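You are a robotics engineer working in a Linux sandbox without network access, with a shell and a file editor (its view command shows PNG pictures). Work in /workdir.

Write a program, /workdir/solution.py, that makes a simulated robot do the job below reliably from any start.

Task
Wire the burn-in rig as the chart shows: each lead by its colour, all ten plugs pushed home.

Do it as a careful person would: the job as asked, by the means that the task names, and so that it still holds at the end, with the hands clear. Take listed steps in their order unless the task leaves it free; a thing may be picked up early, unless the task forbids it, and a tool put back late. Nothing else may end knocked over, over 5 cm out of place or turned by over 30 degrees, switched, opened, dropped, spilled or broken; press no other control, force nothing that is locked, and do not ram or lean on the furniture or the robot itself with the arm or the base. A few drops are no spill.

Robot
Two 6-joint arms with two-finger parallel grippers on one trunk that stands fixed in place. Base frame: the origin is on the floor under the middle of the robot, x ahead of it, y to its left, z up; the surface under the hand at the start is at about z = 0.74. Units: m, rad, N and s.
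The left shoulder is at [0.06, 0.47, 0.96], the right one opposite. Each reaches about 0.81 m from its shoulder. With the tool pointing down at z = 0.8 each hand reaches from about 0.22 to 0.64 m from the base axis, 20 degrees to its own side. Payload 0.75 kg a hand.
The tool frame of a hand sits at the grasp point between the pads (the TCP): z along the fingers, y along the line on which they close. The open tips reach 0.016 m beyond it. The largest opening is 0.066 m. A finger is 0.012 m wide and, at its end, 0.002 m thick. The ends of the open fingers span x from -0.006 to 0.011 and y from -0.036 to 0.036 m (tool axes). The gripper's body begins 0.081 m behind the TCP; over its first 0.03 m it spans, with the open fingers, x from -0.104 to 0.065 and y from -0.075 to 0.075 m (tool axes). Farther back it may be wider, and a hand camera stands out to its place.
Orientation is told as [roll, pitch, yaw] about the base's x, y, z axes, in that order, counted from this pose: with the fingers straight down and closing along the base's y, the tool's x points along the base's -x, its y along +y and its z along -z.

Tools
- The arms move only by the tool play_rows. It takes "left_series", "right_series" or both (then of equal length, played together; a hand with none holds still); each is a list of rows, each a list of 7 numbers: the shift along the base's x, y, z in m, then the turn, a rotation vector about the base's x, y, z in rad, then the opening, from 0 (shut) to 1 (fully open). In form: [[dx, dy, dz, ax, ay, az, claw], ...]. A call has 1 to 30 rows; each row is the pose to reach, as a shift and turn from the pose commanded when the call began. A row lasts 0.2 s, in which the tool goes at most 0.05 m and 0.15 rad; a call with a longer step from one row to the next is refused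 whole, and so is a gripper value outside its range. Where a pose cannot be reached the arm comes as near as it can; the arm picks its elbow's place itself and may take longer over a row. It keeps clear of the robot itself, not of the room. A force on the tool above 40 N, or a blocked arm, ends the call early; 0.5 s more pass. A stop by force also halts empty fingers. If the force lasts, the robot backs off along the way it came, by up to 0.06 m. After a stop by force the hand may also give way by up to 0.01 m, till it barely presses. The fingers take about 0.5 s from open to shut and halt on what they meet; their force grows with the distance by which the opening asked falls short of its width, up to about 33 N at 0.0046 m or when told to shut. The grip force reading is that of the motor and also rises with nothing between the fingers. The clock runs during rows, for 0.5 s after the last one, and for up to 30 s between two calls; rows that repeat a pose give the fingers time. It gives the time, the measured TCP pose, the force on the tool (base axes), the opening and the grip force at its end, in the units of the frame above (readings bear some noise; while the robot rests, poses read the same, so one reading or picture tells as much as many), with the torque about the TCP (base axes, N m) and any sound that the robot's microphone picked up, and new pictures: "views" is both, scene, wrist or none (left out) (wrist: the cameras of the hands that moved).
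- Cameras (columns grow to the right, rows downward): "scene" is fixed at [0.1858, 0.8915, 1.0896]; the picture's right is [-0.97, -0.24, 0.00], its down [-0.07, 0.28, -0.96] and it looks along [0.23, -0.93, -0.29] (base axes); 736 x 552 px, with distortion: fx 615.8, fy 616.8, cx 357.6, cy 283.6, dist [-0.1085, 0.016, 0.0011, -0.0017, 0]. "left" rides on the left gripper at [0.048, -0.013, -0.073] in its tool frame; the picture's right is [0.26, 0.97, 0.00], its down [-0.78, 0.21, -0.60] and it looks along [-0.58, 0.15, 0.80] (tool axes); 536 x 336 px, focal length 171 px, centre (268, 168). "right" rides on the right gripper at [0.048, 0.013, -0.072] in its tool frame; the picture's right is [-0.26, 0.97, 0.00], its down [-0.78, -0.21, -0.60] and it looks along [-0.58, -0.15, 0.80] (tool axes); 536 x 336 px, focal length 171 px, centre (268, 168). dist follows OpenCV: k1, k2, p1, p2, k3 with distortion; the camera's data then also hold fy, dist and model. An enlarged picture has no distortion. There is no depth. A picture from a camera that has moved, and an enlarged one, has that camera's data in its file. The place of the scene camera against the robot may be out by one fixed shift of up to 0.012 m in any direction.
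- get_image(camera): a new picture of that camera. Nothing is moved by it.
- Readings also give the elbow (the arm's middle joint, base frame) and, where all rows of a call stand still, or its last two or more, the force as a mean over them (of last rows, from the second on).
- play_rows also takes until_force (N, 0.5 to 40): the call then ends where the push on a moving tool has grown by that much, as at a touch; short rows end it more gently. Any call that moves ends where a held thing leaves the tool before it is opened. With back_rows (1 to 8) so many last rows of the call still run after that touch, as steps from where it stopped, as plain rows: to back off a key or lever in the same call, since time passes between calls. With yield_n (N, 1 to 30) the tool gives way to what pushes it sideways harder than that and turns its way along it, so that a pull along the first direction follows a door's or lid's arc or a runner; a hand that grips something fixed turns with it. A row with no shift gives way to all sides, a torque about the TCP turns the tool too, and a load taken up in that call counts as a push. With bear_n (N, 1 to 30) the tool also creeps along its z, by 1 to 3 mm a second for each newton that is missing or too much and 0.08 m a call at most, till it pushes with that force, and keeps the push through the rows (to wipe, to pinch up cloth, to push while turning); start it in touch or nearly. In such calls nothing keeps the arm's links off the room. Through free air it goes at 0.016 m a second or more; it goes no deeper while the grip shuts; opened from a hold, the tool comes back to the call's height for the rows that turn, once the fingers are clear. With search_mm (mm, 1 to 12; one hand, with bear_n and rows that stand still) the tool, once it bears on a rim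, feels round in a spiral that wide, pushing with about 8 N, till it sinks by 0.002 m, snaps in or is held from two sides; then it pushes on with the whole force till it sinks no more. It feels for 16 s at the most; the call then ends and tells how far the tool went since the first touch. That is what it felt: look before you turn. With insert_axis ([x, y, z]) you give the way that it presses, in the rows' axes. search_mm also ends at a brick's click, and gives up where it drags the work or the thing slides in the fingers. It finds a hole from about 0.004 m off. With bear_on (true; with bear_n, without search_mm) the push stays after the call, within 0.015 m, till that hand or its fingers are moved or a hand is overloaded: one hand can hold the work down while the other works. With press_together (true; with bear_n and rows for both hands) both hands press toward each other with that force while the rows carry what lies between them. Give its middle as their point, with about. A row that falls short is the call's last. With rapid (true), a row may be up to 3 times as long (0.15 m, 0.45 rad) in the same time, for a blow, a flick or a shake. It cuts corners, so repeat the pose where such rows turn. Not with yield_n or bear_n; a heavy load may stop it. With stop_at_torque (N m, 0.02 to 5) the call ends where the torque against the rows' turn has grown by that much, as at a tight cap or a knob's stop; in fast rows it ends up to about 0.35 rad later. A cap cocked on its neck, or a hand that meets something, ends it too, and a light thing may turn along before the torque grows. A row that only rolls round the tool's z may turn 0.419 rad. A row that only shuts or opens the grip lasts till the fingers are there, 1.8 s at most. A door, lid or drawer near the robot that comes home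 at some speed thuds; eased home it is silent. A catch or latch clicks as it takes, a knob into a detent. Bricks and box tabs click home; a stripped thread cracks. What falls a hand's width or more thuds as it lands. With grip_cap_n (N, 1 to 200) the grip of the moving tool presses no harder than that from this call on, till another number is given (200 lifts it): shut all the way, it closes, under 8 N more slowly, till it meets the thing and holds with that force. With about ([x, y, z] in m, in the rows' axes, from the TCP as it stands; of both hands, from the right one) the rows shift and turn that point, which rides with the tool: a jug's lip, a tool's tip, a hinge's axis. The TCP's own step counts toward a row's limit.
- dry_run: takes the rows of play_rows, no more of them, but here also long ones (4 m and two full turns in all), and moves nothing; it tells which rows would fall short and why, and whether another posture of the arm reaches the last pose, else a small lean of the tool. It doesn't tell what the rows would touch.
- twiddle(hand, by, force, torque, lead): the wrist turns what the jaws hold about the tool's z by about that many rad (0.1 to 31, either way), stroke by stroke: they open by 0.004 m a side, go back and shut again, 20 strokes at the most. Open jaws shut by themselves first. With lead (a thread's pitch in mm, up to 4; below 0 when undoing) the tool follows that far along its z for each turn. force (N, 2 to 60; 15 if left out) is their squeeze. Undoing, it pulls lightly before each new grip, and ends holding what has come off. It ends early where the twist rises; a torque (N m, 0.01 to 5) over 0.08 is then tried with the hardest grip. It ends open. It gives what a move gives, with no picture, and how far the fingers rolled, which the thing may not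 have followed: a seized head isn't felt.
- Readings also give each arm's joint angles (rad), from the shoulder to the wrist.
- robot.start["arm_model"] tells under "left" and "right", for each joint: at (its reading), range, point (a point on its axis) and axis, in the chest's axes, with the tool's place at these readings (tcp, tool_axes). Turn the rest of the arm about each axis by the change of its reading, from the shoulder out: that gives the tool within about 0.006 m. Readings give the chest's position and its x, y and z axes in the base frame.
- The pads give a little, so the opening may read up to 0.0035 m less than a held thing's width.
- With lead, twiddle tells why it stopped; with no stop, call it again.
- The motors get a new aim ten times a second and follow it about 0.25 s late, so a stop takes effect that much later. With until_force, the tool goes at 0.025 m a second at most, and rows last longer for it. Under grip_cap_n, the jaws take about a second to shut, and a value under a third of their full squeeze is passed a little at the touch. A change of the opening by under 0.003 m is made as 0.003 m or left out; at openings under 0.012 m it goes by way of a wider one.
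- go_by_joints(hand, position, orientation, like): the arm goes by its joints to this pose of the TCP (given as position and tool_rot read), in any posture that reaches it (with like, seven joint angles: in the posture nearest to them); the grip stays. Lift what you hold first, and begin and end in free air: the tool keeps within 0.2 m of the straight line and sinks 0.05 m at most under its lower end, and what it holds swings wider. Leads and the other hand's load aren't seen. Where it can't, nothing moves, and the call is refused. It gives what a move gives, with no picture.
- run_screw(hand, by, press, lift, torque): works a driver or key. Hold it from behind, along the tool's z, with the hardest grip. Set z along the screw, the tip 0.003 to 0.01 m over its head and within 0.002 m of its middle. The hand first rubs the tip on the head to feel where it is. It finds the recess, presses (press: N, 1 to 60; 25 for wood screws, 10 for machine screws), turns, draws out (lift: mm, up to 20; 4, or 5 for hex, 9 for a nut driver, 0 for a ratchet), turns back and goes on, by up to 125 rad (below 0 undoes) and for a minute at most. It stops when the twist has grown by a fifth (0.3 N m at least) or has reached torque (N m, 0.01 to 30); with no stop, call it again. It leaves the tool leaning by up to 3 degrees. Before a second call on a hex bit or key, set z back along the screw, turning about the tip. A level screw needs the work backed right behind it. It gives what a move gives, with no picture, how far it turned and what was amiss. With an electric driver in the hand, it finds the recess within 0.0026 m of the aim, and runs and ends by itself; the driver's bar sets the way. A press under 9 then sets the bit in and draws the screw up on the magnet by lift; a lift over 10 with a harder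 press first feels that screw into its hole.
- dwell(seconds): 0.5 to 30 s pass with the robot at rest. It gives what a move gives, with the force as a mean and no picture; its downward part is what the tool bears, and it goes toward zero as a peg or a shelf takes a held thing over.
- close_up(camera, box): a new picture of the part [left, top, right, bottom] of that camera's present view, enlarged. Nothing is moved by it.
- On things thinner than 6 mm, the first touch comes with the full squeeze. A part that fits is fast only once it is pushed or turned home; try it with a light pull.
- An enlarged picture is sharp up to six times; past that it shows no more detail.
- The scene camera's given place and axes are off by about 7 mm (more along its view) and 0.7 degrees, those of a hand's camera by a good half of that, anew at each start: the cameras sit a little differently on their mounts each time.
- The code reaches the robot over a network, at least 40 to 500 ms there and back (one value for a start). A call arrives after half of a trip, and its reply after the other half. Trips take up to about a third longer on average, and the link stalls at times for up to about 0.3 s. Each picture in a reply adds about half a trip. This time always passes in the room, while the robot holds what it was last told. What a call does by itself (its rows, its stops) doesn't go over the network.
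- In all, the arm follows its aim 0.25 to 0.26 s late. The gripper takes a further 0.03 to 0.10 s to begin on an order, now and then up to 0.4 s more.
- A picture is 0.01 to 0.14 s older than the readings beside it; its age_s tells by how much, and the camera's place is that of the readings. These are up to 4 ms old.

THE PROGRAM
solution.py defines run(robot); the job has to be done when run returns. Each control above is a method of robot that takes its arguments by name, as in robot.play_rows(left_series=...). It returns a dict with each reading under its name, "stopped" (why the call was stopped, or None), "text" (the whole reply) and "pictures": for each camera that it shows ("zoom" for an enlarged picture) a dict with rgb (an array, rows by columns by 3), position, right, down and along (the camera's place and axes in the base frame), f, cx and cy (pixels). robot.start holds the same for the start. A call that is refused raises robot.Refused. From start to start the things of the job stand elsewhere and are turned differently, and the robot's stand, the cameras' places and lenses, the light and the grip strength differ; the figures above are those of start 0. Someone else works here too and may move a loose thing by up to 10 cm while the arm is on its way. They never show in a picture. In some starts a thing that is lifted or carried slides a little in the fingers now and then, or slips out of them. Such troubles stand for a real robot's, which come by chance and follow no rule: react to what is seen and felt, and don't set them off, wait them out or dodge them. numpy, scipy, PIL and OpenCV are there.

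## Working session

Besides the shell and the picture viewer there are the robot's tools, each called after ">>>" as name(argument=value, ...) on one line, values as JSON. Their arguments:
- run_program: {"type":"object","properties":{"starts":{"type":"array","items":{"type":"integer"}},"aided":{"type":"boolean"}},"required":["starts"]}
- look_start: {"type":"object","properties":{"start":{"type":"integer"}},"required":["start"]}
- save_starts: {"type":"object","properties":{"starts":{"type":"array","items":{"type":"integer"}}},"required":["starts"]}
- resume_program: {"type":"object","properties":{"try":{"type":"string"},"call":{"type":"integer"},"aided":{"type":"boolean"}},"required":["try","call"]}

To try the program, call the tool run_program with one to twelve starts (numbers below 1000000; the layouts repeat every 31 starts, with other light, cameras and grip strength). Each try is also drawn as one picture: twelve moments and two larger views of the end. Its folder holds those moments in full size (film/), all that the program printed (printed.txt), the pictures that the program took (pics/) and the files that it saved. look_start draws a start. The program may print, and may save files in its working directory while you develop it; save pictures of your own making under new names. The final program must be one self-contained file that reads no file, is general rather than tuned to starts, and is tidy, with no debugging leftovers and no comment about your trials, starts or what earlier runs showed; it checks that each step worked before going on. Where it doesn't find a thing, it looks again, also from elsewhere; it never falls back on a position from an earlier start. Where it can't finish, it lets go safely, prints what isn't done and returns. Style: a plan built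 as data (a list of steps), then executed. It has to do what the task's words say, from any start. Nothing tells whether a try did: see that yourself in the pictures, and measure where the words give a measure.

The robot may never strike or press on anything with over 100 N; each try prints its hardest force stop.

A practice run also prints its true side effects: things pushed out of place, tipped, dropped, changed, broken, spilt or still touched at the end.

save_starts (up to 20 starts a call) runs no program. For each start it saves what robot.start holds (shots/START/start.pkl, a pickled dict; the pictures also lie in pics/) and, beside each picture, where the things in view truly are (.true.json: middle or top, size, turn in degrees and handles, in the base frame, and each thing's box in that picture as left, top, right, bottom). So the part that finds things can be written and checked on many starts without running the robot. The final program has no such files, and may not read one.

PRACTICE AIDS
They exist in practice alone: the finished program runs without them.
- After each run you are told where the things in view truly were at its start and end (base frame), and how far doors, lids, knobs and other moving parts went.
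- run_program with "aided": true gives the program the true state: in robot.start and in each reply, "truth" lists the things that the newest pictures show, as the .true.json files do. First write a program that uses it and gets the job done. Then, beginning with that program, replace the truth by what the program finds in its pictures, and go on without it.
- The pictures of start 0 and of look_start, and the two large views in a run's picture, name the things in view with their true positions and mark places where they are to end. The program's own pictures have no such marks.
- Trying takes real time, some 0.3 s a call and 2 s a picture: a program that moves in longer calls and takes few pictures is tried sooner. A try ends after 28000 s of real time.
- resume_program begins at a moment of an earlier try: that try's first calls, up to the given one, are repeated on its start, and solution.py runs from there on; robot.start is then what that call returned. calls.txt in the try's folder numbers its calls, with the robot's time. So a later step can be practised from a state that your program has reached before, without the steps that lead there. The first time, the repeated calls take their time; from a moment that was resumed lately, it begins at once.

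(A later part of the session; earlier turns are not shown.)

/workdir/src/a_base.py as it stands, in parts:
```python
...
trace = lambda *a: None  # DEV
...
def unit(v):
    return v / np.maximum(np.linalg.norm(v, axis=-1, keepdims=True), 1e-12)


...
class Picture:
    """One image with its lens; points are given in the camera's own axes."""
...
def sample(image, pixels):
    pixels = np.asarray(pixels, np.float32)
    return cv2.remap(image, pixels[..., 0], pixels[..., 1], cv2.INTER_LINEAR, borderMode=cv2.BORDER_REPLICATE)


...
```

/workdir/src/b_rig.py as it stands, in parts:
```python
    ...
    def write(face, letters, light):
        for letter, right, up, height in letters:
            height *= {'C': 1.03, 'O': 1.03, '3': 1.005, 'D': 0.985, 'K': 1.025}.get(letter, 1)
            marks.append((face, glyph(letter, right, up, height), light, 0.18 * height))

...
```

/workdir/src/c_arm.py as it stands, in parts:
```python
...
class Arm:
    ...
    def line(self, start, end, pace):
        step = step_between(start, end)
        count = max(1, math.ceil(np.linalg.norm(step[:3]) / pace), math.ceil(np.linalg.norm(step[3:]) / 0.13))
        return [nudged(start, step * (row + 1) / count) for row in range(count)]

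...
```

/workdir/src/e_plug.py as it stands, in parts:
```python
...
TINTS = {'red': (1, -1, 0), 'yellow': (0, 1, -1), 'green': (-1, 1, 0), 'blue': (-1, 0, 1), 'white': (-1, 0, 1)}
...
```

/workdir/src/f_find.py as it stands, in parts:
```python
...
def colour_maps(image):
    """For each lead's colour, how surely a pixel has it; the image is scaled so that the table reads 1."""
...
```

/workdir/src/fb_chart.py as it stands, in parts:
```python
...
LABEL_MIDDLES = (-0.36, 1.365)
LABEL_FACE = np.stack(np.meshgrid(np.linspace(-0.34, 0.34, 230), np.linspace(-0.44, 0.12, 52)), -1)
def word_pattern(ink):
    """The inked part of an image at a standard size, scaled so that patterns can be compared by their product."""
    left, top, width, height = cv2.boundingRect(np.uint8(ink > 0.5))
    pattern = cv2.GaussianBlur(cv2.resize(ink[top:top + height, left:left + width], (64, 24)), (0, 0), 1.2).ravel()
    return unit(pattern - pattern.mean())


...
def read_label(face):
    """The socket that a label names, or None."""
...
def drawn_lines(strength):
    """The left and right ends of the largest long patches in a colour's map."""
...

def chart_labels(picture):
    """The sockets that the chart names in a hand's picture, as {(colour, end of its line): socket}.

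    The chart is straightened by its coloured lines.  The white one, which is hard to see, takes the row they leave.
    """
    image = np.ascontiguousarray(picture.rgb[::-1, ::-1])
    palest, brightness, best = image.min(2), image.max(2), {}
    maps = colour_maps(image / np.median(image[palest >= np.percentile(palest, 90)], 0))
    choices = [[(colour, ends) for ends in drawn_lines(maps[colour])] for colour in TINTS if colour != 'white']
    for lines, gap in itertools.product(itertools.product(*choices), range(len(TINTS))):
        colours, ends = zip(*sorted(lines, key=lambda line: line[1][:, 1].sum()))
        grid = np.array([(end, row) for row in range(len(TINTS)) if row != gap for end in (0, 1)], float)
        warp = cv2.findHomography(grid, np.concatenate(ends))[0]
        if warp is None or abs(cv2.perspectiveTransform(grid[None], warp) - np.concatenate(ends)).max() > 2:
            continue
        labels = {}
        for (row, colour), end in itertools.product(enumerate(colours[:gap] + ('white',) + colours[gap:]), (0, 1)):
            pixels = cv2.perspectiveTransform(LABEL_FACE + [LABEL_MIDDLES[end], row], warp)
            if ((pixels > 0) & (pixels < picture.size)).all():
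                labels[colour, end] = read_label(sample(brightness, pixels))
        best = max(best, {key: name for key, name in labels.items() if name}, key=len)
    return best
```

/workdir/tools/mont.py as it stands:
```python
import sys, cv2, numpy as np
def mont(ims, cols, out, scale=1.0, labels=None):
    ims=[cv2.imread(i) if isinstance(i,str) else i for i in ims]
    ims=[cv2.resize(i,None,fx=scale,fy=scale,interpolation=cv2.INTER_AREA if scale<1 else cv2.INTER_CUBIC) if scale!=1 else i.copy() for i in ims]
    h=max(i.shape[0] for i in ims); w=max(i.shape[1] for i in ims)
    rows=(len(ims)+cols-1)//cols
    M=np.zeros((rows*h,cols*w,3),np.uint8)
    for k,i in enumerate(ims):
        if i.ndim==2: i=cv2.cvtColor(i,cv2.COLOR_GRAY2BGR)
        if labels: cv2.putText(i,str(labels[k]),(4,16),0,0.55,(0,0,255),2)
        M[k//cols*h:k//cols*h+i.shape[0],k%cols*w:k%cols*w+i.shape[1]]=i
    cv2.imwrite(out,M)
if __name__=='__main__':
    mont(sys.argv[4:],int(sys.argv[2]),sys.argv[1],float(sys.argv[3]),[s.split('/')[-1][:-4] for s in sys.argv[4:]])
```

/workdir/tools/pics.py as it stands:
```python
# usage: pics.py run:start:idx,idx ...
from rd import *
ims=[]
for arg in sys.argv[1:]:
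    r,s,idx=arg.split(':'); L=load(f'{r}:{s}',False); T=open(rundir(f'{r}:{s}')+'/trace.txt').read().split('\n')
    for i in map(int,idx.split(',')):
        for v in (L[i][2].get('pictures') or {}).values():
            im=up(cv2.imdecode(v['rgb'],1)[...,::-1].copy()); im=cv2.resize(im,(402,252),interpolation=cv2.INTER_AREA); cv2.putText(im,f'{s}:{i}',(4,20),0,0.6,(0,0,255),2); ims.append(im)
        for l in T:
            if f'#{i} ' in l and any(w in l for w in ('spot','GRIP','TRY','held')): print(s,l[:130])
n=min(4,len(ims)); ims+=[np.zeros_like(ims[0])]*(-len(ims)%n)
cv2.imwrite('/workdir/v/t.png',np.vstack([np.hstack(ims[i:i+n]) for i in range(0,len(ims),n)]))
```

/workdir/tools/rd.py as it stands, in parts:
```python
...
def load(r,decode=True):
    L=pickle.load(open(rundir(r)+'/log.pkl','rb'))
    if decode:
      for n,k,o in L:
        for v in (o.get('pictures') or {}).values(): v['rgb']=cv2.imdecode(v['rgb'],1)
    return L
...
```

>>> run_program(starts=[3,5,6,10,11,12,13,14,16,17,18,19])

```text
start 3: the program ran to its end; ended at 1301 s after 736 calls; force stops 0; side effects: burn blue lead b is still touched; picture: runs/022_start3/film.png
truly, at the start (base frame, m): red lead middle [0.373, 0.126, 0.744]; red plug middle [0.327, 0.388, 0.746], turned -4.0 degrees; red plug middle [0.434, -0.137, 0.746], turned -167.0 degrees; yellow lead middle [0.416, -0.049, 0.743]; yellow plug middle [0.423, 0.182, 0.746], turned -2.0 degrees; yellow plug middle [0.41, -0.281, 0.746], turned 178.0 degrees; green lead middle [0.214, -0.078, 0.743]; green plug middle [0.214, 0.194, 0.746], turned 0.0 degrees; green plug middle [0.213, -0.349, 0.746], turned 180.0 degrees; blue lead middle [0.323, -0.114, 0.743]; blue plug middle [0.322,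 0.155, 0.746], turned 11.0 degrees; blue plug middle [0.29, -0.383, 0.746], turned 172.0 degrees; white lead middle [0.355, 0.012, 0.742]; white plug middle [0.38, 0.367, 0.746], turned 5.0 degrees; white plug middle [0.328, -0.344, 0.746], turned 176.0 degrees
truly, at the end (base frame, m): red lead middle [0.324, 0.11, 0.751]; red plug middle [0.443, 0.235, 0.77], turned -90.0 degrees; red plug middle [0.443, -0.049, 0.77], turned -92.0 degrees; yellow lead middle [0.369, -0.037, 0.756]; yellow plug middle [0.258, 0.011, 0.751], turned -162.0 degrees; yellow plug middle [0.416, -0.233, 0.746], turned 162.0 degrees; green lead middle [0.213, -0.078, 0.743]; green plug middle [0.214, 0.194, 0.746], turned 0.0 degrees; green plug middle [0.213, -0.349, 0.746], turned 180.0 degrees; blue lead middle [0.323, -0.161, 0.753]; blue plug middle [0.443, -0.007, 0.77], turned -92.0 degrees; blue plug middle [0.435, -0.334, 0.77], turned -90.0 degrees; white lead middle [0.323, 0.068, 0.749]; white plug middle [0.444, 0.335, 0.77], turned -89.0 degrees; white plug middle [0.444, -0.134, 0.77], turned -89.0 degrees; wiring chart middle [0.78, -0.157, 0.873], turned -76.0 degrees
CAP 5

start 5: the program ran to its end; ended at 128 s after 79 calls; force stops 0; side effects: none; picture: runs/022_start5/film.png
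truly, at the start (base frame, m): red lead middle [0.328, 0.031, 0.743]; red plug middle [0.318, 0.302, 0.746], turned 3.0 degrees; red plug middle [0.338, -0.241, 0.746], turned -175.0 degrees; yellow lead middle [0.469, -0.036, 0.743]; yellow plug middle [0.485, 0.195, 0.746], turned -4.0 degrees; yellow plug middle [0.454, -0.267, 0.746], turned 176.0 degrees; green lead middle [0.287, -0.098, 0.743]; green plug middle [0.263, 0.172, 0.746], turned 5.0 degrees; green plug middle [0.311, -0.369, 0.746], turned -175.0 degrees; blue lead middle [0.426, -0.094, 0.743]; blue plug middle [0.41, 0.177, 0.746], turned 3.0 degrees; blue plug middle [0.442, -0.365, 0.746], turned -177.0 degrees; white lead middle [0.35, 0.014, 0.742]; white plug middle [0.333, 0.37, 0.746], turned 1.0 degrees; white plug middle [0.35, -0.341, 0.746], turned 170.0 degrees
truly, at the end (base frame, m): red lead middle [0.328, 0.031, 0.743]; red plug middle [0.318, 0.302, 0.746], turned 3.0 degrees; red plug middle [0.338, -0.241, 0.746], turned -175.0 degrees; yellow lead middle [0.469, -0.036, 0.743]; yellow plug middle [0.485, 0.195, 0.746], turned -4.0 degrees; yellow plug middle [0.454, -0.267, 0.746], turned 176.0 degrees; green lead middle [0.287, -0.098, 0.743]; green plug middle [0.263, 0.172, 0.746], turned 5.0 degrees; green plug middle [0.311, -0.369, 0.746], turned -175.0 degrees; blue lead middle [0.426, -0.094, 0.743]; blue plug middle [0.41, 0.177, 0.746], turned 3.0 degrees; blue plug middle [0.442, -0.365, 0.746], turned -177.0 degrees; white lead middle [0.35, 0.014, 0.742]; white plug middle [0.333, 0.37, 0.746], turned 1.0 degrees; white plug middle [0.35, -0.341, 0.746], turned 170.0 degrees
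Not done: read the chart
0 of 10 plugs are home.

start 6: the program ran to its end; ended at 1301 s after 1110 calls; force stops 0; side effects: burn red lead b is still touched; picture: runs/022_start6/film.png
truly, at the start (base frame, m): red lead middle [0.367, 0.133, 0.743]; red plug middle [0.386, 0.404, 0.746], turned -4.0 degrees; red plug middle [0.347, -0.137, 0.746], turned 176.0 degrees; yellow lead middle [0.479, 0.007, 0.743]; yellow plug middle [0.48, 0.239, 0.746], turned 0.0 degrees; yellow plug middle [0.477, -0.224, 0.746], turned 180.0 degrees; green lead middle [0.3, -0.023, 0.743]; green plug middle [0.264, 0.246, 0.746], turned 8.0 degrees; green plug middle [0.337, -0.292, 0.746], turned -172.0 degrees; blue lead middle [0.432, -0.009, 0.743]; blue plug middle [0.443, 0.262, 0.746], turned -2.0 degrees; blue plug middle [0.42, -0.28, 0.746], turned 178.0 degrees; white lead middle [0.401, -0.109, 0.742]; white plug middle [0.39, 0.248, 0.746], turned 2.0 degrees; white plug middle [0.413, -0.466, 0.746], turned -178.0 degrees
truly, at the end (base frame, m): red lead middle [0.365, 0.094, 0.753]; red plug middle [0.492, 0.234, 0.769], turned -87.0 degrees; red plug middle [0.489, -0.05, 0.77], turned -89.0 degrees; yellow lead middle [0.397, 0.017, 0.752]; yellow plug middle [0.492, 0.123, 0.769], turned -85.0 degrees; yellow plug middle [0.492, 0.033, 0.769], turned -86.0 degrees; green lead middle [0.287, -0.025, 0.743]; green plug middle [0.263, 0.243, 0.746], turned -2.0 degrees; green plug middle [0.337, -0.292, 0.746], turned -170.0 degrees; blue lead middle [0.416, -0.125, 0.752]; blue plug middle [0.493, -0.008, 0.77], turned -89.0 degrees; blue plug middle [0.493, -0.335, 0.77], turned -91.0 degrees; white lead middle [0.364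, 0.074, 0.75]; white plug middle [0.493, 0.335, 0.77], turned -90.0 degrees; white plug middle [0.494, -0.134, 0.77], turned -90.0 degrees; wiring chart middle [0.846, -0.12, 0.873], turned -83.0 degrees
CAP 7

start 10: the program ran to its end; ended at 134 s after 79 calls; force stops 0; side effects: none; picture: runs/022_start10/film.png
truly, at the start (base frame, m): red lead middle [0.289, 0.155, 0.743]; red plug middle [0.279, 0.427, 0.746], turned 2.0 degrees; red plug middle [0.299, -0.116, 0.746], turned -178.0 degrees; yellow lead middle [0.428, 0.088, 0.744]; yellow plug middle [0.421, 0.319, 0.746], turned 4.0 degrees; yellow plug middle [0.445, -0.143, 0.746], turned -175.0 degrees; green lead middle [0.235, 0.046, 0.743]; green plug middle [0.248, 0.317, 0.746], turned -3.0 degrees; green plug middle [0.221, -0.225, 0.746], turned 177.0 degrees; blue lead middle [0.432, -0.124, 0.743]; blue plug middle [0.447, 0.144, 0.746], turned 5.0 degrees; blue plug middle [0.414, -0.393, 0.746], turned 176.0 degrees; white lead middle [0.362, 0.004, 0.742]; white plug middle [0.349, 0.36, 0.746], turned 2.0 degrees; white plug middle [0.375, -0.353, 0.746], turned -178.0 degrees
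truly, at the end (base frame, m): red lead middle [0.289, 0.155, 0.743]; red plug middle [0.279, 0.427, 0.746], turned 2.0 degrees; red plug middle [0.299, -0.116, 0.746], turned -178.0 degrees; yellow lead middle [0.428, 0.088, 0.744]; yellow plug middle [0.421, 0.319, 0.746], turned 4.0 degrees; yellow plug middle [0.445, -0.143, 0.746], turned -175.0 degrees; green lead middle [0.235, 0.046, 0.743]; green plug middle [0.248, 0.317, 0.746], turned -3.0 degrees; green plug middle [0.221, -0.225, 0.746], turned 177.0 degrees; blue lead middle [0.432, -0.124, 0.743]; blue plug middle [0.447, 0.144, 0.746], turned 5.0 degrees; blue plug middle [0.414, -0.393, 0.746], turned 176.0 degrees; white lead middle [0.362, 0.004, 0.742]; white plug middle [0.349, 0.36, 0.746], turned 2.0 degrees; white plug middle [0.375, -0.353, 0.746], turned -178.0 degrees
Not done: read the chart
0 of 10 plugs are home.

start 11: the program ran to its end; ended at 1302 s after 849 calls; force stops 0; side effects: none; picture: runs/022_start11/film.png
truly, at the start (base frame, m): red lead middle [0.362, 0.012, 0.743]; red plug middle [0.381, 0.283, 0.746], turned -8.0 degrees; red plug middle [0.357, -0.259, 0.746], turned 179.0 degrees; yellow lead middle [0.473, -0.001, 0.743]; yellow plug middle [0.483, 0.23, 0.746], turned -3.0 degrees; yellow plug middle [0.476, -0.232, 0.746], turned -174.0 degrees; green lead middle [0.297, -0.138, 0.743]; green plug middle [0.281, 0.133, 0.746], turned 3.0 degrees; green plug middle [0.313, -0.409, 0.746], turned -177.0 degrees; blue lead middle [0.452, -0.216, 0.743]; blue plug middle [0.408, 0.051, 0.746], turned 8.0 degrees; blue plug middle [0.488, -0.486, 0.746], turned -172.0 degrees; white lead middle [0.38, 0.017, 0.742]; white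 plug middle [0.345, 0.37, 0.746], turned 8.0 degrees; white plug middle [0.441, -0.329, 0.746], turned -156.0 degrees
truly, at the end (base frame, m): red lead middle [0.367, 0.085, 0.753]; red plug middle [0.493, 0.234, 0.77], turned -87.0 degrees; red plug middle [0.493, -0.05, 0.77], turned -89.0 degrees; yellow lead middle [0.388, -0.011, 0.753]; yellow plug middle [0.493, 0.125, 0.77], turned -90.0 degrees; yellow plug middle [0.456, -0.137, 0.751], turned -139.0 degrees; green lead middle [0.354, -0.161, 0.753]; green plug middle [0.493, -0.092, 0.77], turned -90.0 degrees; green plug middle [0.493, -0.225, 0.77], turned -90.0 degrees; blue lead middle [0.378, -0.155, 0.754]; blue plug middle [0.493, -0.008, 0.77], turned -91.0 degrees; blue plug middle [0.492, -0.335, 0.769], turned -90.0 degrees; white lead middle [0.359, 0.08, 0.748]; white plug middle [0.494, 0.335, 0.77], turned -90.0 degrees; white plug middle [0.493, -0.134, 0.769], turned -89.0 degrees
CAP 9

start 12: the program ran to its end; ended at 1300 s after 859 calls; force stops 0; side effects: burn yellow lead a is still touched; picture: runs/022_start12/film.png
truly, at the start (base frame, m): red lead middle [0.406, 0.106, 0.743]; red plug middle [0.373, 0.376, 0.746], turned 6.0 degrees; red plug middle [0.444, -0.163, 0.746], turned -172.0 degrees; yellow lead middle [0.417, 0.001, 0.744]; yellow plug middle [0.429, 0.232, 0.746], turned 5.0 degrees; yellow plug middle [0.395, -0.229, 0.746], turned 176.0 degrees; green lead middle [0.245, -0.076, 0.743]; green plug middle [0.25, 0.196, 0.746], turned -1.0 degrees; green plug middle [0.24, -0.347, 0.746], turned 179.0 degrees; blue lead middle [0.431, -0.183, 0.743]; blue plug middle [0.447, 0.088, 0.746], turned -3.0 degrees; blue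 plug middle [0.418, -0.454, 0.746], turned 177.0 degrees; white lead middle [0.317, 0.062, 0.742]; white plug middle [0.294, 0.418, 0.746], turned 4.0 degrees; white plug middle [0.34, -0.294, 0.746], turned -176.0 degrees
truly, at the end (base frame, m): red lead middle [0.376, -0.011, 0.748]; red plug middle [0.418, 0.241, 0.746], turned -177.0 degrees; red plug middle [0.302, -0.182, 0.754], turned 172.0 degrees; yellow lead middle [0.369, -0.006, 0.749]; yellow plug middle [0.367, 0.206, 0.778], turned -1.0 degrees; yellow plug middle [0.391, -0.225, 0.746], turned 179.0 degrees; green lead middle [0.245, -0.076, 0.743]; green plug middle [0.25, 0.196, 0.746], turned -1.0 degrees; green plug middle [0.24, -0.347, 0.746], turned 179.0 degrees; blue lead middle [0.411, -0.225, 0.746]; blue plug middle [0.443, -0.008, 0.77], turned -91.0 degrees; blue plug middle [0.418, -0.492, 0.746], turned 175.0 degrees; white lead middle [0.317, 0.062, 0.742]; white plug middle [0.294, 0.418, 0.746], turned 4.0 degrees; white plug middle [0.34, -0.294, 0.746], turned -176.0 degrees
CAP 1

start 13: the program ran to its end; ended at 856 s after 626 calls; force stops 0; side effects: none; picture: runs/022_start13/film.png
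truly, at the start (base frame, m): red lead middle [0.301, 0.073, 0.743]; red plug middle [0.315, 0.344, 0.746], turned -3.0 degrees; red plug middle [0.286, -0.198, 0.746], turned 177.0 degrees; yellow lead middle [0.383, -0.026, 0.744]; yellow plug middle [0.402, 0.204, 0.746], turned -3.0 degrees; yellow plug middle [0.336, -0.251, 0.746], turned 158.0 degrees; green lead middle [0.239, -0.066, 0.743]; green plug middle [0.25, 0.205, 0.746], turned -2.0 degrees; green plug middle [0.227, -0.338, 0.746], turned 178.0 degrees; blue lead middle [0.412, -0.137, 0.743]; blue plug middle [0.43, 0.131, 0.746], turned 6.0 degrees; blue plug middle [0.38, -0.406, 0.746], turned 176.0 degrees; white lead middle [0.402, -0.048, 0.743]; white plug middle [0.36, 0.306, 0.746], turned 7.0 degrees; white plug middle [0.452, -0.401, 0.746], turned -173.0 degrees
truly, at the end (base frame, m): red lead middle [0.317, 0.09, 0.752]; red plug middle [0.443, 0.235, 0.77], turned -89.0 degrees; red plug middle [0.443, -0.05, 0.77], turned -90.0 degrees; yellow lead middle [0.324, 0.08, 0.755]; yellow plug middle [0.443, 0.125, 0.77], turned -91.0 degrees; green lead middle [0.304, -0.15, 0.752]; green plug middle [0.443, -0.092, 0.77], turned -90.0 degrees; green plug middle [0.443, -0.225, 0.77], turned -90.0 degrees; blue lead middle [0.408, -0.154, 0.75]; blue plug middle [0.443, -0.007, 0.771], turned -93.0 degrees; blue plug middle [0.443, -0.335, 0.77], turned -90.0 degrees; white lead middle [0.399, 0.052, 0.75]; white plug middle [0.442, 0.335, 0.769], turned 83.0 degrees; white plug middle [0.443, -0.134, 0.77], turned -90.0 degrees
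10 of 10 plugs are home.

start 14: the program ran to its end; ended at 152 s after 79 calls; force stops 0; side effects: none; picture: runs/022_start14/film.png
truly, at the start (base frame, m): red lead middle [0.32, 0.01, 0.743]; red plug middle [0.261, 0.271, 0.746], turned 5.0 degrees; red plug middle [0.36, -0.254, 0.746], turned 173.0 degrees; yellow lead middle [0.487, -0.006, 0.743]; yellow plug middle [0.497, 0.226, 0.746], turned -2.0 degrees; yellow plug middle [0.476, -0.237, 0.746], turned 177.0 degrees; green lead middle [0.312, -0.103, 0.743]; green plug middle [0.296, 0.163, 0.746], turned 17.0 degrees; green plug middle [0.352, -0.366, 0.746], turned -154.0 degrees; blue lead middle [0.454, -0.202, 0.743]; blue plug middle [0.461, 0.069, 0.746], turned -2.0 degrees; blue plug middle [0.447, -0.474, 0.746], turned 178.0 degrees; white lead middle [0.393, -0.095, 0.742]; white plug middle [0.411, 0.261, 0.746], turned -3.0 degrees; white plug middle [0.375, -0.451, 0.746], turned 177.0 degrees
truly, at the end (base frame, m): red lead middle [0.32, 0.01, 0.743]; red plug middle [0.261, 0.271, 0.746], turned 5.0 degrees; red plug middle [0.36, -0.254, 0.746], turned 173.0 degrees; yellow lead middle [0.487, -0.006, 0.743]; yellow plug middle [0.497, 0.226, 0.746], turned -2.0 degrees; yellow plug middle [0.476, -0.237, 0.746], turned 177.0 degrees; green lead middle [0.312, -0.103, 0.743]; green plug middle [0.352, -0.366, 0.746], turned -154.0 degrees; blue lead middle [0.454, -0.202, 0.743]; blue plug middle [0.461, 0.069, 0.746], turned -2.0 degrees; blue plug middle [0.447, -0.474, 0.746], turned 178.0 degrees; white lead middle [0.393, -0.095, 0.742]; white plug middle [0.411, 0.261, 0.746], turned -3.0 degrees; white plug middle [0.375, -0.451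, 0.746], turned 177.0 degrees
Not done: read the chart
0 of 10 plugs are home.

start 16: the program ran to its end; ended at 1301 s after 973 calls; force stops 0; side effects: none; picture: runs/022_start16/film.png
truly, at the start (base frame, m): red lead middle [0.257, 0.023, 0.743]; red plug middle [0.28, 0.294, 0.746], turned -5.0 degrees; red plug middle [0.235, -0.247, 0.746], turned 175.0 degrees; yellow lead middle [0.419, 0.078, 0.743]; yellow plug middle [0.439, 0.306, 0.746], turned -14.0 degrees; yellow plug middle [0.418, -0.153, 0.746], turned 179.0 degrees; green lead middle [0.213, -0.049, 0.743]; green plug middle [0.203, 0.223, 0.746], turned 2.0 degrees; green plug middle [0.223, -0.32, 0.746], turned -178.0 degrees; blue lead middle [0.404, -0.105, 0.743]; blue plug middle [0.445, 0.162, 0.746], turned -3.0 degrees; blue plug middle [0.364, -0.373, 0.746], turned 173.0 degrees; white lead middle [0.344, -0.107, 0.742]; white plug middle [0.339, 0.249, 0.746], turned 1.0 degrees; white plug middle [0.349, -0.464, 0.746], turned -177.0 degrees
truly, at the end (base frame, m): red lead middle [0.318, 0.093, 0.753]; red plug middle [0.443, 0.235, 0.77], turned -90.0 degrees; red plug middle [0.443, -0.05, 0.771], turned -89.0 degrees; yellow lead middle [0.338, 0.047, 0.754]; yellow plug middle [0.443, 0.125, 0.769], turned -90.0 degrees; yellow plug middle [0.443, 0.034, 0.77], turned -89.0 degrees; green lead middle [0.275, -0.047, 0.749]; green plug middle [0.202, 0.208, 0.746], turned 6.0 degrees; green plug middle [0.443, -0.225, 0.77], turned -90.0 degrees; blue lead middle [0.326, -0.17, 0.752]; blue plug middle [0.443, -0.008, 0.77], turned -91.0 degrees; blue plug middle [0.443, -0.335, 0.77], turned -90.0 degrees; white lead middle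 [0.325, 0.063, 0.752]; white plug middle [0.443, 0.335, 0.77], turned -89.0 degrees; white plug middle [0.444, -0.134, 0.77], turned -90.0 degrees
CAP 9

start 17: the program ran to its end; ended at 809 s after 568 calls; force stops 0; side effects: none; picture: runs/022_start17/film.png
truly, at the start (base frame, m): red lead middle [0.321, -0.071, 0.743]; red plug middle [0.347, 0.199, 0.746], turned -6.0 degrees; red plug middle [0.294, -0.342, 0.746], turned 174.0 degrees; yellow lead middle [0.396, 0.01, 0.743]; yellow plug middle [0.386, 0.242, 0.746], turned 3.0 degrees; yellow plug middle [0.419, -0.22, 0.748], turned -170.0 degrees; green lead middle [0.216, -0.079, 0.743]; green plug middle [0.216, 0.193, 0.746], turned 0.0 degrees; green plug middle [0.215, -0.35, 0.746], turned 180.0 degrees; blue lead middle [0.412, -0.186, 0.743]; blue plug middle [0.419, 0.085, 0.746], turned -2.0 degrees; blue plug middle [0.404, -0.458, 0.746], turned 178.0 degrees; white lead middle [0.439, -0.169, 0.742]; white plug middle [0.44, 0.188, 0.746], turned 0.0 degrees; white plug middle [0.437, -0.526, 0.746], turned 180.0 degrees
truly, at the end (base frame, m): red lead middle [0.319, 0.031, 0.752]; red plug middle [0.443, 0.185, 0.77], turned -88.0 degrees; red plug middle [0.443, -0.1, 0.77], turned -89.0 degrees; yellow lead middle [0.326, 0.028, 0.753]; yellow plug middle [0.443, 0.076, 0.77], turned -92.0 degrees; yellow plug middle [0.443, -0.016, 0.77], turned -90.0 degrees; green lead middle [0.216, -0.079, 0.743]; green plug middle [0.216, 0.193, 0.746], turned 0.0 degrees; green plug middle [0.215, -0.35, 0.746], turned 180.0 degrees; blue lead middle [0.376, -0.2, 0.75]; blue plug middle [0.443, -0.058, 0.771], turned -91.0 degrees; blue plug middle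 [0.443, -0.385, 0.77], turned -90.0 degrees; white lead middle [0.389, 0.024, 0.759]; white plug middle [0.443, 0.284, 0.77], turned 94.0 degrees; white plug middle [0.444, -0.184, 0.77], turned -90.0 degrees
Not done: plug the green lead into SOURCE 4
Not done: plug the green lead into DOCK C
Not done: see the green plug home in SOURCE 4
Not done: see the green plug home in DOCK C
8 of 10 plugs are home.

start 18: the program ran to its end; ended at 1301 s after 830 calls; force stops 0; side effects: none; picture: runs/022_start18/film.png
truly, at the start (base frame, m): red lead middle [0.324, 0.119, 0.743]; red plug middle [0.304, 0.39, 0.746], turned 4.0 degrees; red plug middle [0.345, -0.152, 0.746], turned -176.0 degrees; yellow lead middle [0.459, 0.142, 0.743]; yellow plug middle [0.468, 0.374, 0.746], turned -2.0 degrees; yellow plug middle [0.45, -0.089, 0.746], turned 178.0 degrees; green lead middle [0.271, 0.053, 0.743]; green plug middle [0.287, 0.324, 0.746], turned -3.0 degrees; green plug middle [0.255, -0.218, 0.746], turned 177.0 degrees; blue lead middle [0.42, 0.054, 0.743]; blue plug middle [0.428, 0.325, 0.746], turned -5.0 degrees; blue plug middle [0.424, -0.218, 0.746], turned -178.0 degrees; white lead middle [0.389, 0.116, 0.742]; white plug middle [0.412, 0.472, 0.746], turned -4.0 degrees; white plug middle [0.367, -0.24, 0.746], turned 176.0 degrees
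truly, at the end (base frame, m): red lead middle [0.372, 0.221, 0.754]; red plug middle [0.493, 0.385, 0.77], turned -90.0 degrees; red plug middle [0.493, 0.1, 0.77], turned -90.0 degrees; yellow lead middle [0.38, 0.198, 0.765]; yellow plug middle [0.493, 0.275, 0.77], turned 90.0 degrees; yellow plug middle [0.493, 0.184, 0.77], turned -90.0 degrees; green lead middle [0.297, -0.006, 0.748]; green plug middle [0.493, 0.059, 0.77], turned -91.0 degrees; green plug middle [0.28, -0.22, 0.746], turned -163.0 degrees; blue lead middle [0.375, -0.015, 0.751]; blue plug middle [0.493, 0.143, 0.77], turned -91.0 degrees; blue plug middle [0.493, -0.184, 0.77], turned -92.0 degrees; white lead middle [0.365, 0.219, 0.749]; white plug middle [0.493, 0.485, 0.77], turned -91.0 degrees; white plug middle [0.494, 0.016, 0.77], turned -89.0 degrees
CAP 9

start 19: the program ran to its end; ended at 1302 s after 1019 calls; force stops 0; side effects: none; picture: runs/022_start19/film.png
truly, at the start (base frame, m): red lead middle [0.276, 0.072, 0.743]; red plug middle [0.262, 0.343, 0.746], turned 3.0 degrees; red plug middle [0.29, -0.199, 0.746], turned -177.0 degrees; yellow lead middle [0.419, 0.037, 0.744]; yellow plug middle [0.425, 0.264, 0.746], turned -5.0 degrees; yellow plug middle [0.371, -0.183, 0.746], turned 166.0 degrees; green plug middle [0.221, 0.347, 0.746], turned -1.0 degrees; green plug middle [0.214, -0.196, 0.746], turned 179.0 degrees; blue lead middle [0.352, -0.095, 0.744]; blue plug middle [0.433, 0.158, 0.748], turned -29.0 degrees; blue plug middle [0.313, -0.361, 0.746], turned 168.0 degrees; white lead middle [0.384, 0.032, 0.742]; white plug middle [0.347, 0.385, 0.746], turned 7.0 degrees; white plug middle [0.429, -0.32, 0.746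], turned -176.0 degrees
truly, at the end (base frame, m): red lead middle [0.319, 0.187, 0.752]; red plug middle [0.443, 0.335, 0.77], turned -90.0 degrees; red plug middle [0.443, 0.05, 0.77], turned -90.0 degrees; yellow lead middle [0.335, 0.15, 0.753]; yellow plug middle [0.443, 0.225, 0.77], turned -90.0 degrees; yellow plug middle [0.443, 0.134, 0.77], turned -89.0 degrees; green lead middle [0.233, -0.04, 0.747]; green plug middle [0.443, 0.008, 0.77], turned -91.0 degrees; green plug middle [0.208, -0.237, 0.746], turned -156.0 degrees; blue lead middle [0.327, -0.064, 0.751]; blue plug middle [0.442, 0.093, 0.769], turned -91.0 degrees; blue plug middle [0.443, -0.235, 0.77], turned -90.0 degrees; white lead middle [0.378, 0.156, 0.751]; white plug middle [0.444, -0.034, 0.77], turned -89.0 degrees
CAP 9
```

```bash
cd /workdir && cp solution.py cache/dev_022.py; grep -E "chart|label" runs/022_start5/trace.txt | cut -c1-120 | head -40; cd tools; python pics.py 22:5:49,51,53,59,69 22:10:49,51,59 22:14:49,51,53,59
```

```text
  80 #49 label DOCK A (0.79 0.86) DOCK B (0.79 -0.17)
  80 #49 label SOURCE 1 (0.40 0.64) SOURCE 3 (0.40 0.32)
  80 #49 label DOCK B (0.81 0.78) DOCK C (0.81 0.59)
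  80 #49 label SOURCE 4 (0.39 0.71) SOURCE 1 (0.39 0.13)
  80 #49 label DOCK C (0.81 0.89) DOCK D (0.81 0.39)
  80 #49 label SOURCE 2 (-0.08 0.56) SOURCE 1 (-0.08 0.51)
  80 #49 label DOCK D (0.86 0.79) DOCK C (0.86 0.61)
  80 #49 label DOCK A (0.79 0.86) DOCK B (0.79 -0.17)
  80 #49 label SOURCE 1 (0.40 0.64) SOURCE 3 (0.40 0.32)
  80 #49 label DOCK B (0.81 0.78) DOCK C (0.81 0.59)
  80 #49 label SOURCE 4 (0.39 0.71) SOURCE 1 (0.39 0.13)
  80 #49 label DOCK C (0.81 0.89) DOCK D (0.81 0.39)
  80 #49 label SOURCE 2 (-0.08 0.56) SOURCE 1 (-0.08 0.51)
  80 #49 label DOCK D (0.86 0.79) DOCK C (0.86 0.61)
  80 #49 label DOCK A (0.09 0.12) SOURCE 4 (0.01 0.14)
  80 #49 label POWER DC (0.70 0.78) SOURCE DC (0.01 0.78)
  80 #49 chart 5
  82 #51 label SOURCE 3 (-0.21 0.42) SOURCE 1 (-0.21 0.41)
  82 #51 label POWER DC (0.17 0.03) SOURCE 2 (0.05 0.04)
  82 #51 label SOURCE 1 (-0.21 0.59) DOCK A (-0.16 0.32)
  82 #51 label DOCK B (0.80 0.64) DOCK C (0.80 0.50)
  82 #51 label SOURCE 4 (-0.22 0.66) DOCK A (-0.17 0.44)
  82 #51 label DOCK C (0.84 0.86) DOCK D (0.84 0.33)
  82 #51 label DOCK A (0.10 0.11) SOURCE 4 (0.02 0.15)
  82 #51 label DOCK D (0.79 0.71) DOCK C (0.79 0.57)
  82 #51 label SOURCE 3 (-0.21 0.42) SOURCE 1 (-0.21 0.41)
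  82 #51 label POWER DC (0.17 0.03) SOURCE 2 (0.05 0.04)
  82 #51 label SOURCE 1 (-0.21 0.59) DOCK A (-0.16 0.32)
  82 #51 label DOCK B (0.80 0.64) DOCK C (0.80 0.50)
  82 #51 label SOURCE 4 (-0.22 0.66) DOCK A (-0.17 0.44)
  82 #51 label DOCK C (0.84 0.86) DOCK D (0.84 0.33)
  82 #51 label DOCK A (0.10 0.11) SOURCE 4 (0.02 0.15)
  82 #51 label DOCK D (0.79 0.71) DOCK C (0.79 0.57)
  82 #51 label DOCK A (0.11 0.17) SOURCE 4 (0.03 0.13)
  82 #51 label POWER DC (0.63 0.65) SOURCE DC (0.01 0.65)
  82 #51 chart 5
  85 #53 label SOURCE 2 (-0.05 0.23) SOURCE 1 (-0.05 0.16)
  85 #53 label SOURCE 3 (0.25 0.44) SOURCE 1 (0.25 0.43)
  85 #53 label DOCK A (0.77 0.88) DOCK B (0.77 -0.15)
  85 #53 label SOURCE 1 (0.47 0.70) SOURCE 3 (0.47 0.32)
```

View /workdir/v/t.png

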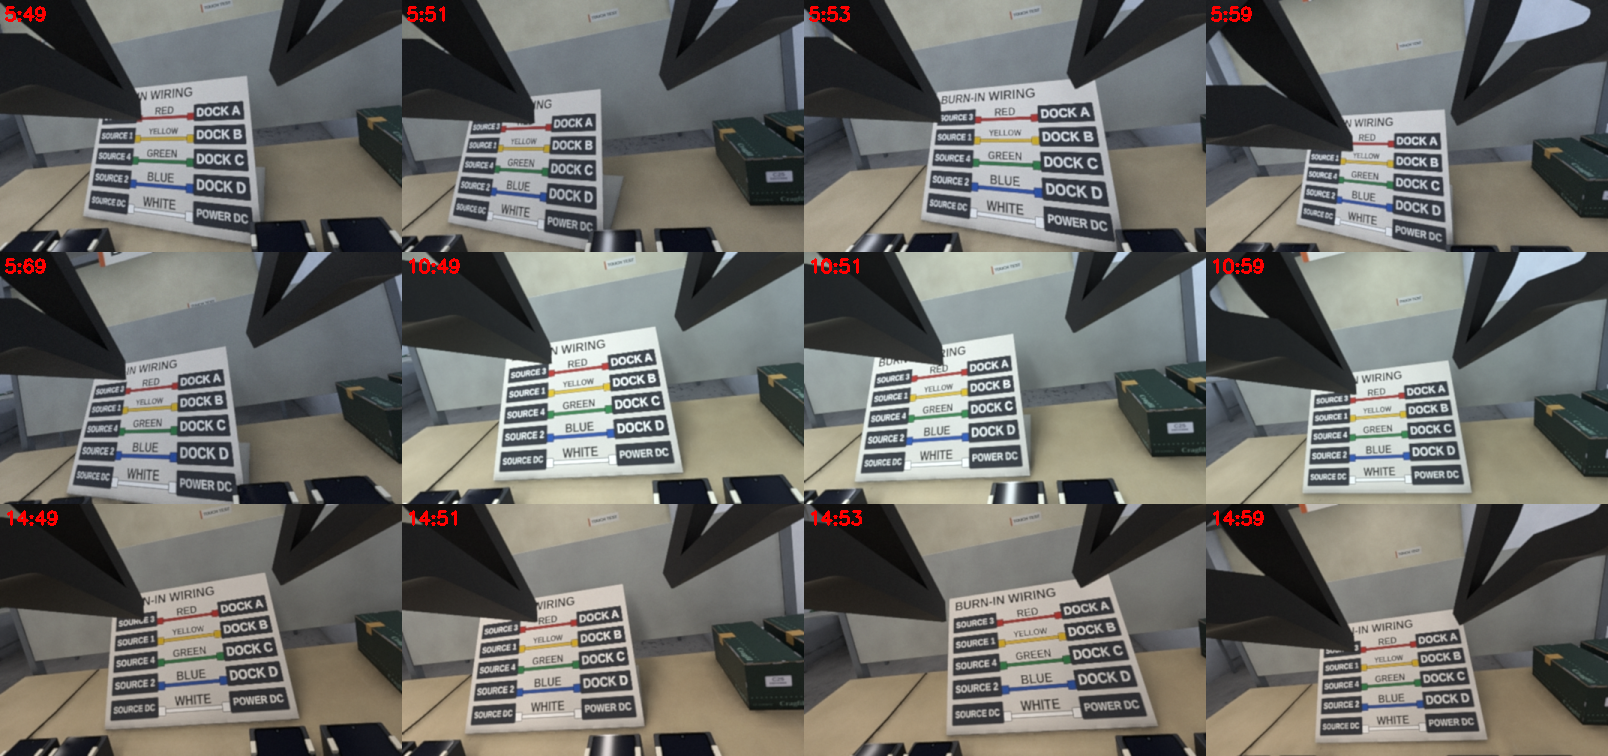

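```bash
cd /workdir/tools && cat chart3.py; cat > chart4.py <<'E'
from rd import *
import fb_chart as F
ims=[]
for r,i in (('22:5',49),('22:5',53),('22:10',49),('22:14',53),('22:13',49)):
    L=load(r,False); v=dict(L[i][2]['pictures']['zoom']); v['rgb']=cv2.imdecode(v['rgb'],1)
    faces=[]; old=F.read_label
    def rl(face): faces.append(face); return old(face)
    F.read_label=rl; print(r,i,F.chart_labels(F.Picture(v))); F.read_label=old
    faces=faces[:10]; faces+= [faces[0]*0]*(10-len(faces))
    ims.append(np.vstack([np.pad(f,2,constant_values=255) for f in faces]))
cv2.imwrite('/workdir/v/t.png',np.clip(np.hstack(ims),0,255).astype(np.uint8))
E
python chart4.py
```

```text
from rd import *
from fb_chart import *
import fb_chart,time
D=pickle.load(open('/workdir/cache/charts.pkl','rb'))
T={'red':('SOURCE 3','DOCK A'),'yellow':('SOURCE 1','DOCK B'),'green':('SOURCE 4','DOCK C'),'blue':('SOURCE 2','DOCK D'),'white':('SOURCE DC','POWER DC')}
last=None; t=time.time()
for d,i,v,st,k in D:
    if d!=last: print('\n',d,end=' '); last=d
    r=chart_labels(Picture(dict(v,rgb=cv2.imdecode(v['rgb'],1))))
    print(len(r),*[f'WRONG{k}{n}' for k,n in r.items() if T[k[0]][k[1]]!=n],end=' ')
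print(time.time()-t)
22:5 49 {('red', 1): 'DOCK A', ('yellow', 1): 'DOCK B', ('green', 1): 'DOCK C', ('blue', 1): 'DOCK D', ('white', 1): 'POWER DC'}
22:5 53 {('red', 1): 'DOCK A', ('yellow', 1): 'DOCK B', ('green', 1): 'DOCK C', ('blue', 1): 'DOCK D', ('white', 1): 'POWER DC'}
22:10 49 {('green', 1): 'DOCK C', ('blue', 1): 'DOCK D', ('white', 1): 'POWER DC'}
22:14 53 {('red', 1): 'DOCK A', ('yellow', 1): 'DOCK B', ('green', 1): 'DOCK C', ('blue', 0): 'SOURCE 2', ('blue', 1): 'DOCK D', ('white', 1): 'POWER DC'}
22:13 49 {('red', 0): 'SOURCE 3', ('red', 1): 'DOCK A', ('yellow', 0): 'SOURCE 1', ('yellow', 1): 'DOCK B', ('green', 0): 'SOURCE 4', ('green', 1): 'DOCK C', ('blue', 0): 'SOURCE 2', ('blue', 1): 'DOCK D', ('white', 0): 'SOURCE DC', ('white', 1): 'POWER DC'}
```

View /workdir/v/t.png

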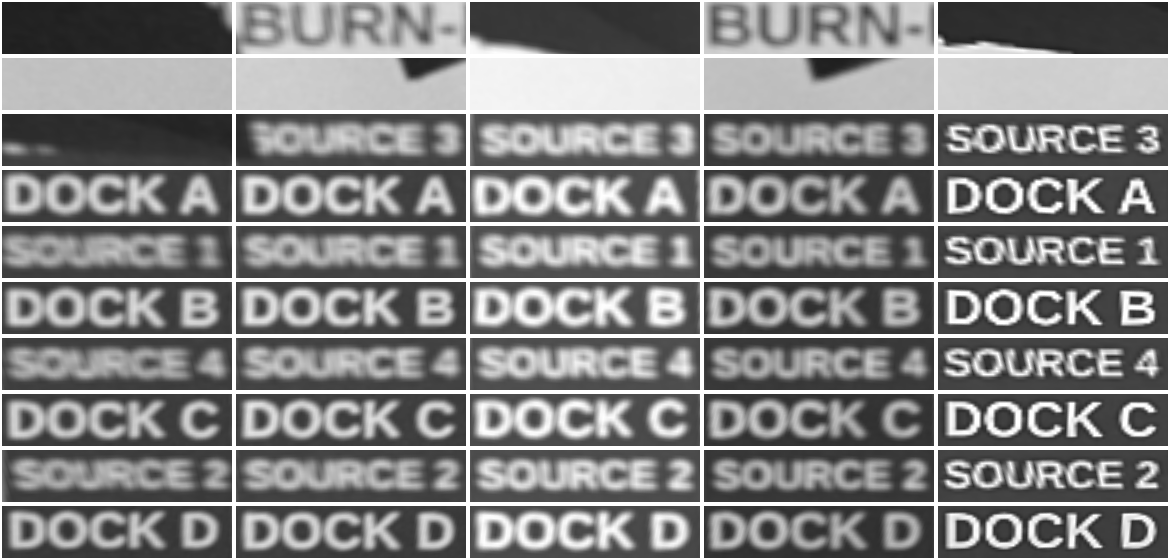

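```bash
cd /workdir && python - <<'E'
p='src/fb_chart.py'; t=open(p).read()
t=t.replace('''    pattern = cv2.GaussianBlur(cv2.resize(ink[top:top + height, left:left + width], (64, 24)), (0, 0), 1.2).ravel()
    return unit(pattern - pattern.mean())''','''    pattern = cv2.GaussianBlur(cv2.resize(ink[top:top + height, left:left + width], (64, 24)), (0, 0), 1.2)
    return unit((pattern - pattern.mean(1, keepdims=True)).ravel())''')
a=t.index('def chart_labels')
t=t[:a]+'''def chart_layouts(picture):
    """The ways that the chart may lie in a hand's picture: the colours of its rows, and a map from it to pixels.

    The chart is found by its coloured lines.  The white one, which is hard to see, takes the row that they leave.
    """
    image = np.ascontiguousarray(picture.rgb[::-1, ::-1])
    palest = image.min(2)
    maps = colour_maps(image / np.median(image[palest >= np.percentile(palest, 90)], 0))
    choices = [[(colour, ends) for ends in drawn_lines(maps[colour])] for colour in TINTS if colour != 'white']
    for lines, gap in itertools.product(itertools.product(*choices), range(len(TINTS))):
        colours, ends = zip(*sorted(lines, key=lambda line: line[1][:, 1].sum()))
        grid = np.array([(end, row) for row in range(len(TINTS)) if row != gap for end in (0, 1)], float)
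        pixels = picture.size - 1 - np.concatenate(ends)
        warp = cv2.findHomography(grid, pixels)[0]
        if warp is not None and abs(cv2.perspectiveTransform(grid[None], warp) - pixels).max() < 2:
            yield colours[:gap] + ('white',) + colours[gap:], warp


def chart_labels(picture, colours, warp):
    """The sockets that the chart names, as {(colour, end of its line): socket}."""
    labels, brightness = {}, picture.rgb.max(2)
    for (row, colour), end in itertools.product(enumerate(colours), (0, 1)):
        pixels = cv2.perspectiveTransform(LABEL_FACE + [LABEL_MIDDLES[end], row], warp)
        if ((pixels > 0) & (pixels < picture.size)).all():
            labels[colour, end] = read_label(sample(brightness, pixels))
    return {place: socket for place, socket in labels.items() if socket}
'''
open(p,'w').write(t)
E
cat > tools/chart3.py <<'E'
from rd import *
from fb_chart import *
import fb_chart,time
D=[(d,i,v) for d,i,v,st,k in pickle.load(open('/workdir/cache/charts.pkl','rb'))]
if not os.path.exists('/workdir/cache/charts2.pkl'):
    E=[]
    for d in sorted(glob.glob('/workdir/runs/022_*')):
        L=load(d,False); idx=[int(l.split('#')[1].split()[0]) for l in open(d+'/trace.txt') if ' chart ' in l and 'FAILED' not in l]
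        E+=[(d[-11:],i,L[i][2]['pictures']['zoom']) for i in idx]
    pickle.dump(E,open('/workdir/cache/charts2.pkl','wb'))
D+=pickle.load(open('/workdir/cache/charts2.pkl','rb'))
T={'red':('SOURCE 3','DOCK A'),'yellow':('SOURCE 1','DOCK B'),'green':('SOURCE 4','DOCK C'),'blue':('SOURCE 2','DOCK D'),'white':('SOURCE DC','POWER DC')}
last=None; t=time.time()
for d,i,v in D:
    if d!=last: print('\n',d,end=' '); last=d
    p=Picture(dict(v,rgb=cv2.imdecode(v['rgb'],1)))
    r=max([chart_labels(p,*l) for l in chart_layouts(p)],key=len,default={})
    print(len(r),*[f'WRONG{k}{n}' for k,n in r.items() if T[k[0]][k[1]]!=n],end=' ')
print(time.time()-t)
E
cd tools; python chart3.py
```

```text
 s/015_start0 9 5 10 
 s/015_start1 10 9 10 
 /015_start15 8 5 10 0 10 6 0 9 0 9 7 5 9 0 9 
 s/015_start2 10 10 5 
 /015_start21 9 5 9 0 8 8 5 8 0 9 10 6 10 0 7 
 /015_start26 0 9 5 
 /015_start27 9 5 9 0 6 7 4 9 0 9 8 4 9 0 5 
 /015_start30 10 7 10 0 5 10 
 s/015_start4 0 9 5 8 
 s/015_start7 10 
 s/015_start8 10 10 7 8 
 s/015_start9 10 
 022_start10 7 8 9 6 WRONG('red', 0)SOURCE 1 9 8 5 9 5 7 8 7 9 0 9 
 022_start11 10 
 022_start12 9 
 022_start13 10 
 022_start14 8 6 8 5 9 6 6 9 0 7 8 8 7 3 9 
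 022_start16 9 
 022_start17 10 
 022_start18 10 
 022_start19 10 
 /022_start3 9 
 /022_start5 7 4 8 2 8 0 0 7 0 8 7 2 8 0 9 
 /022_start6 10 16.075548887252808
```

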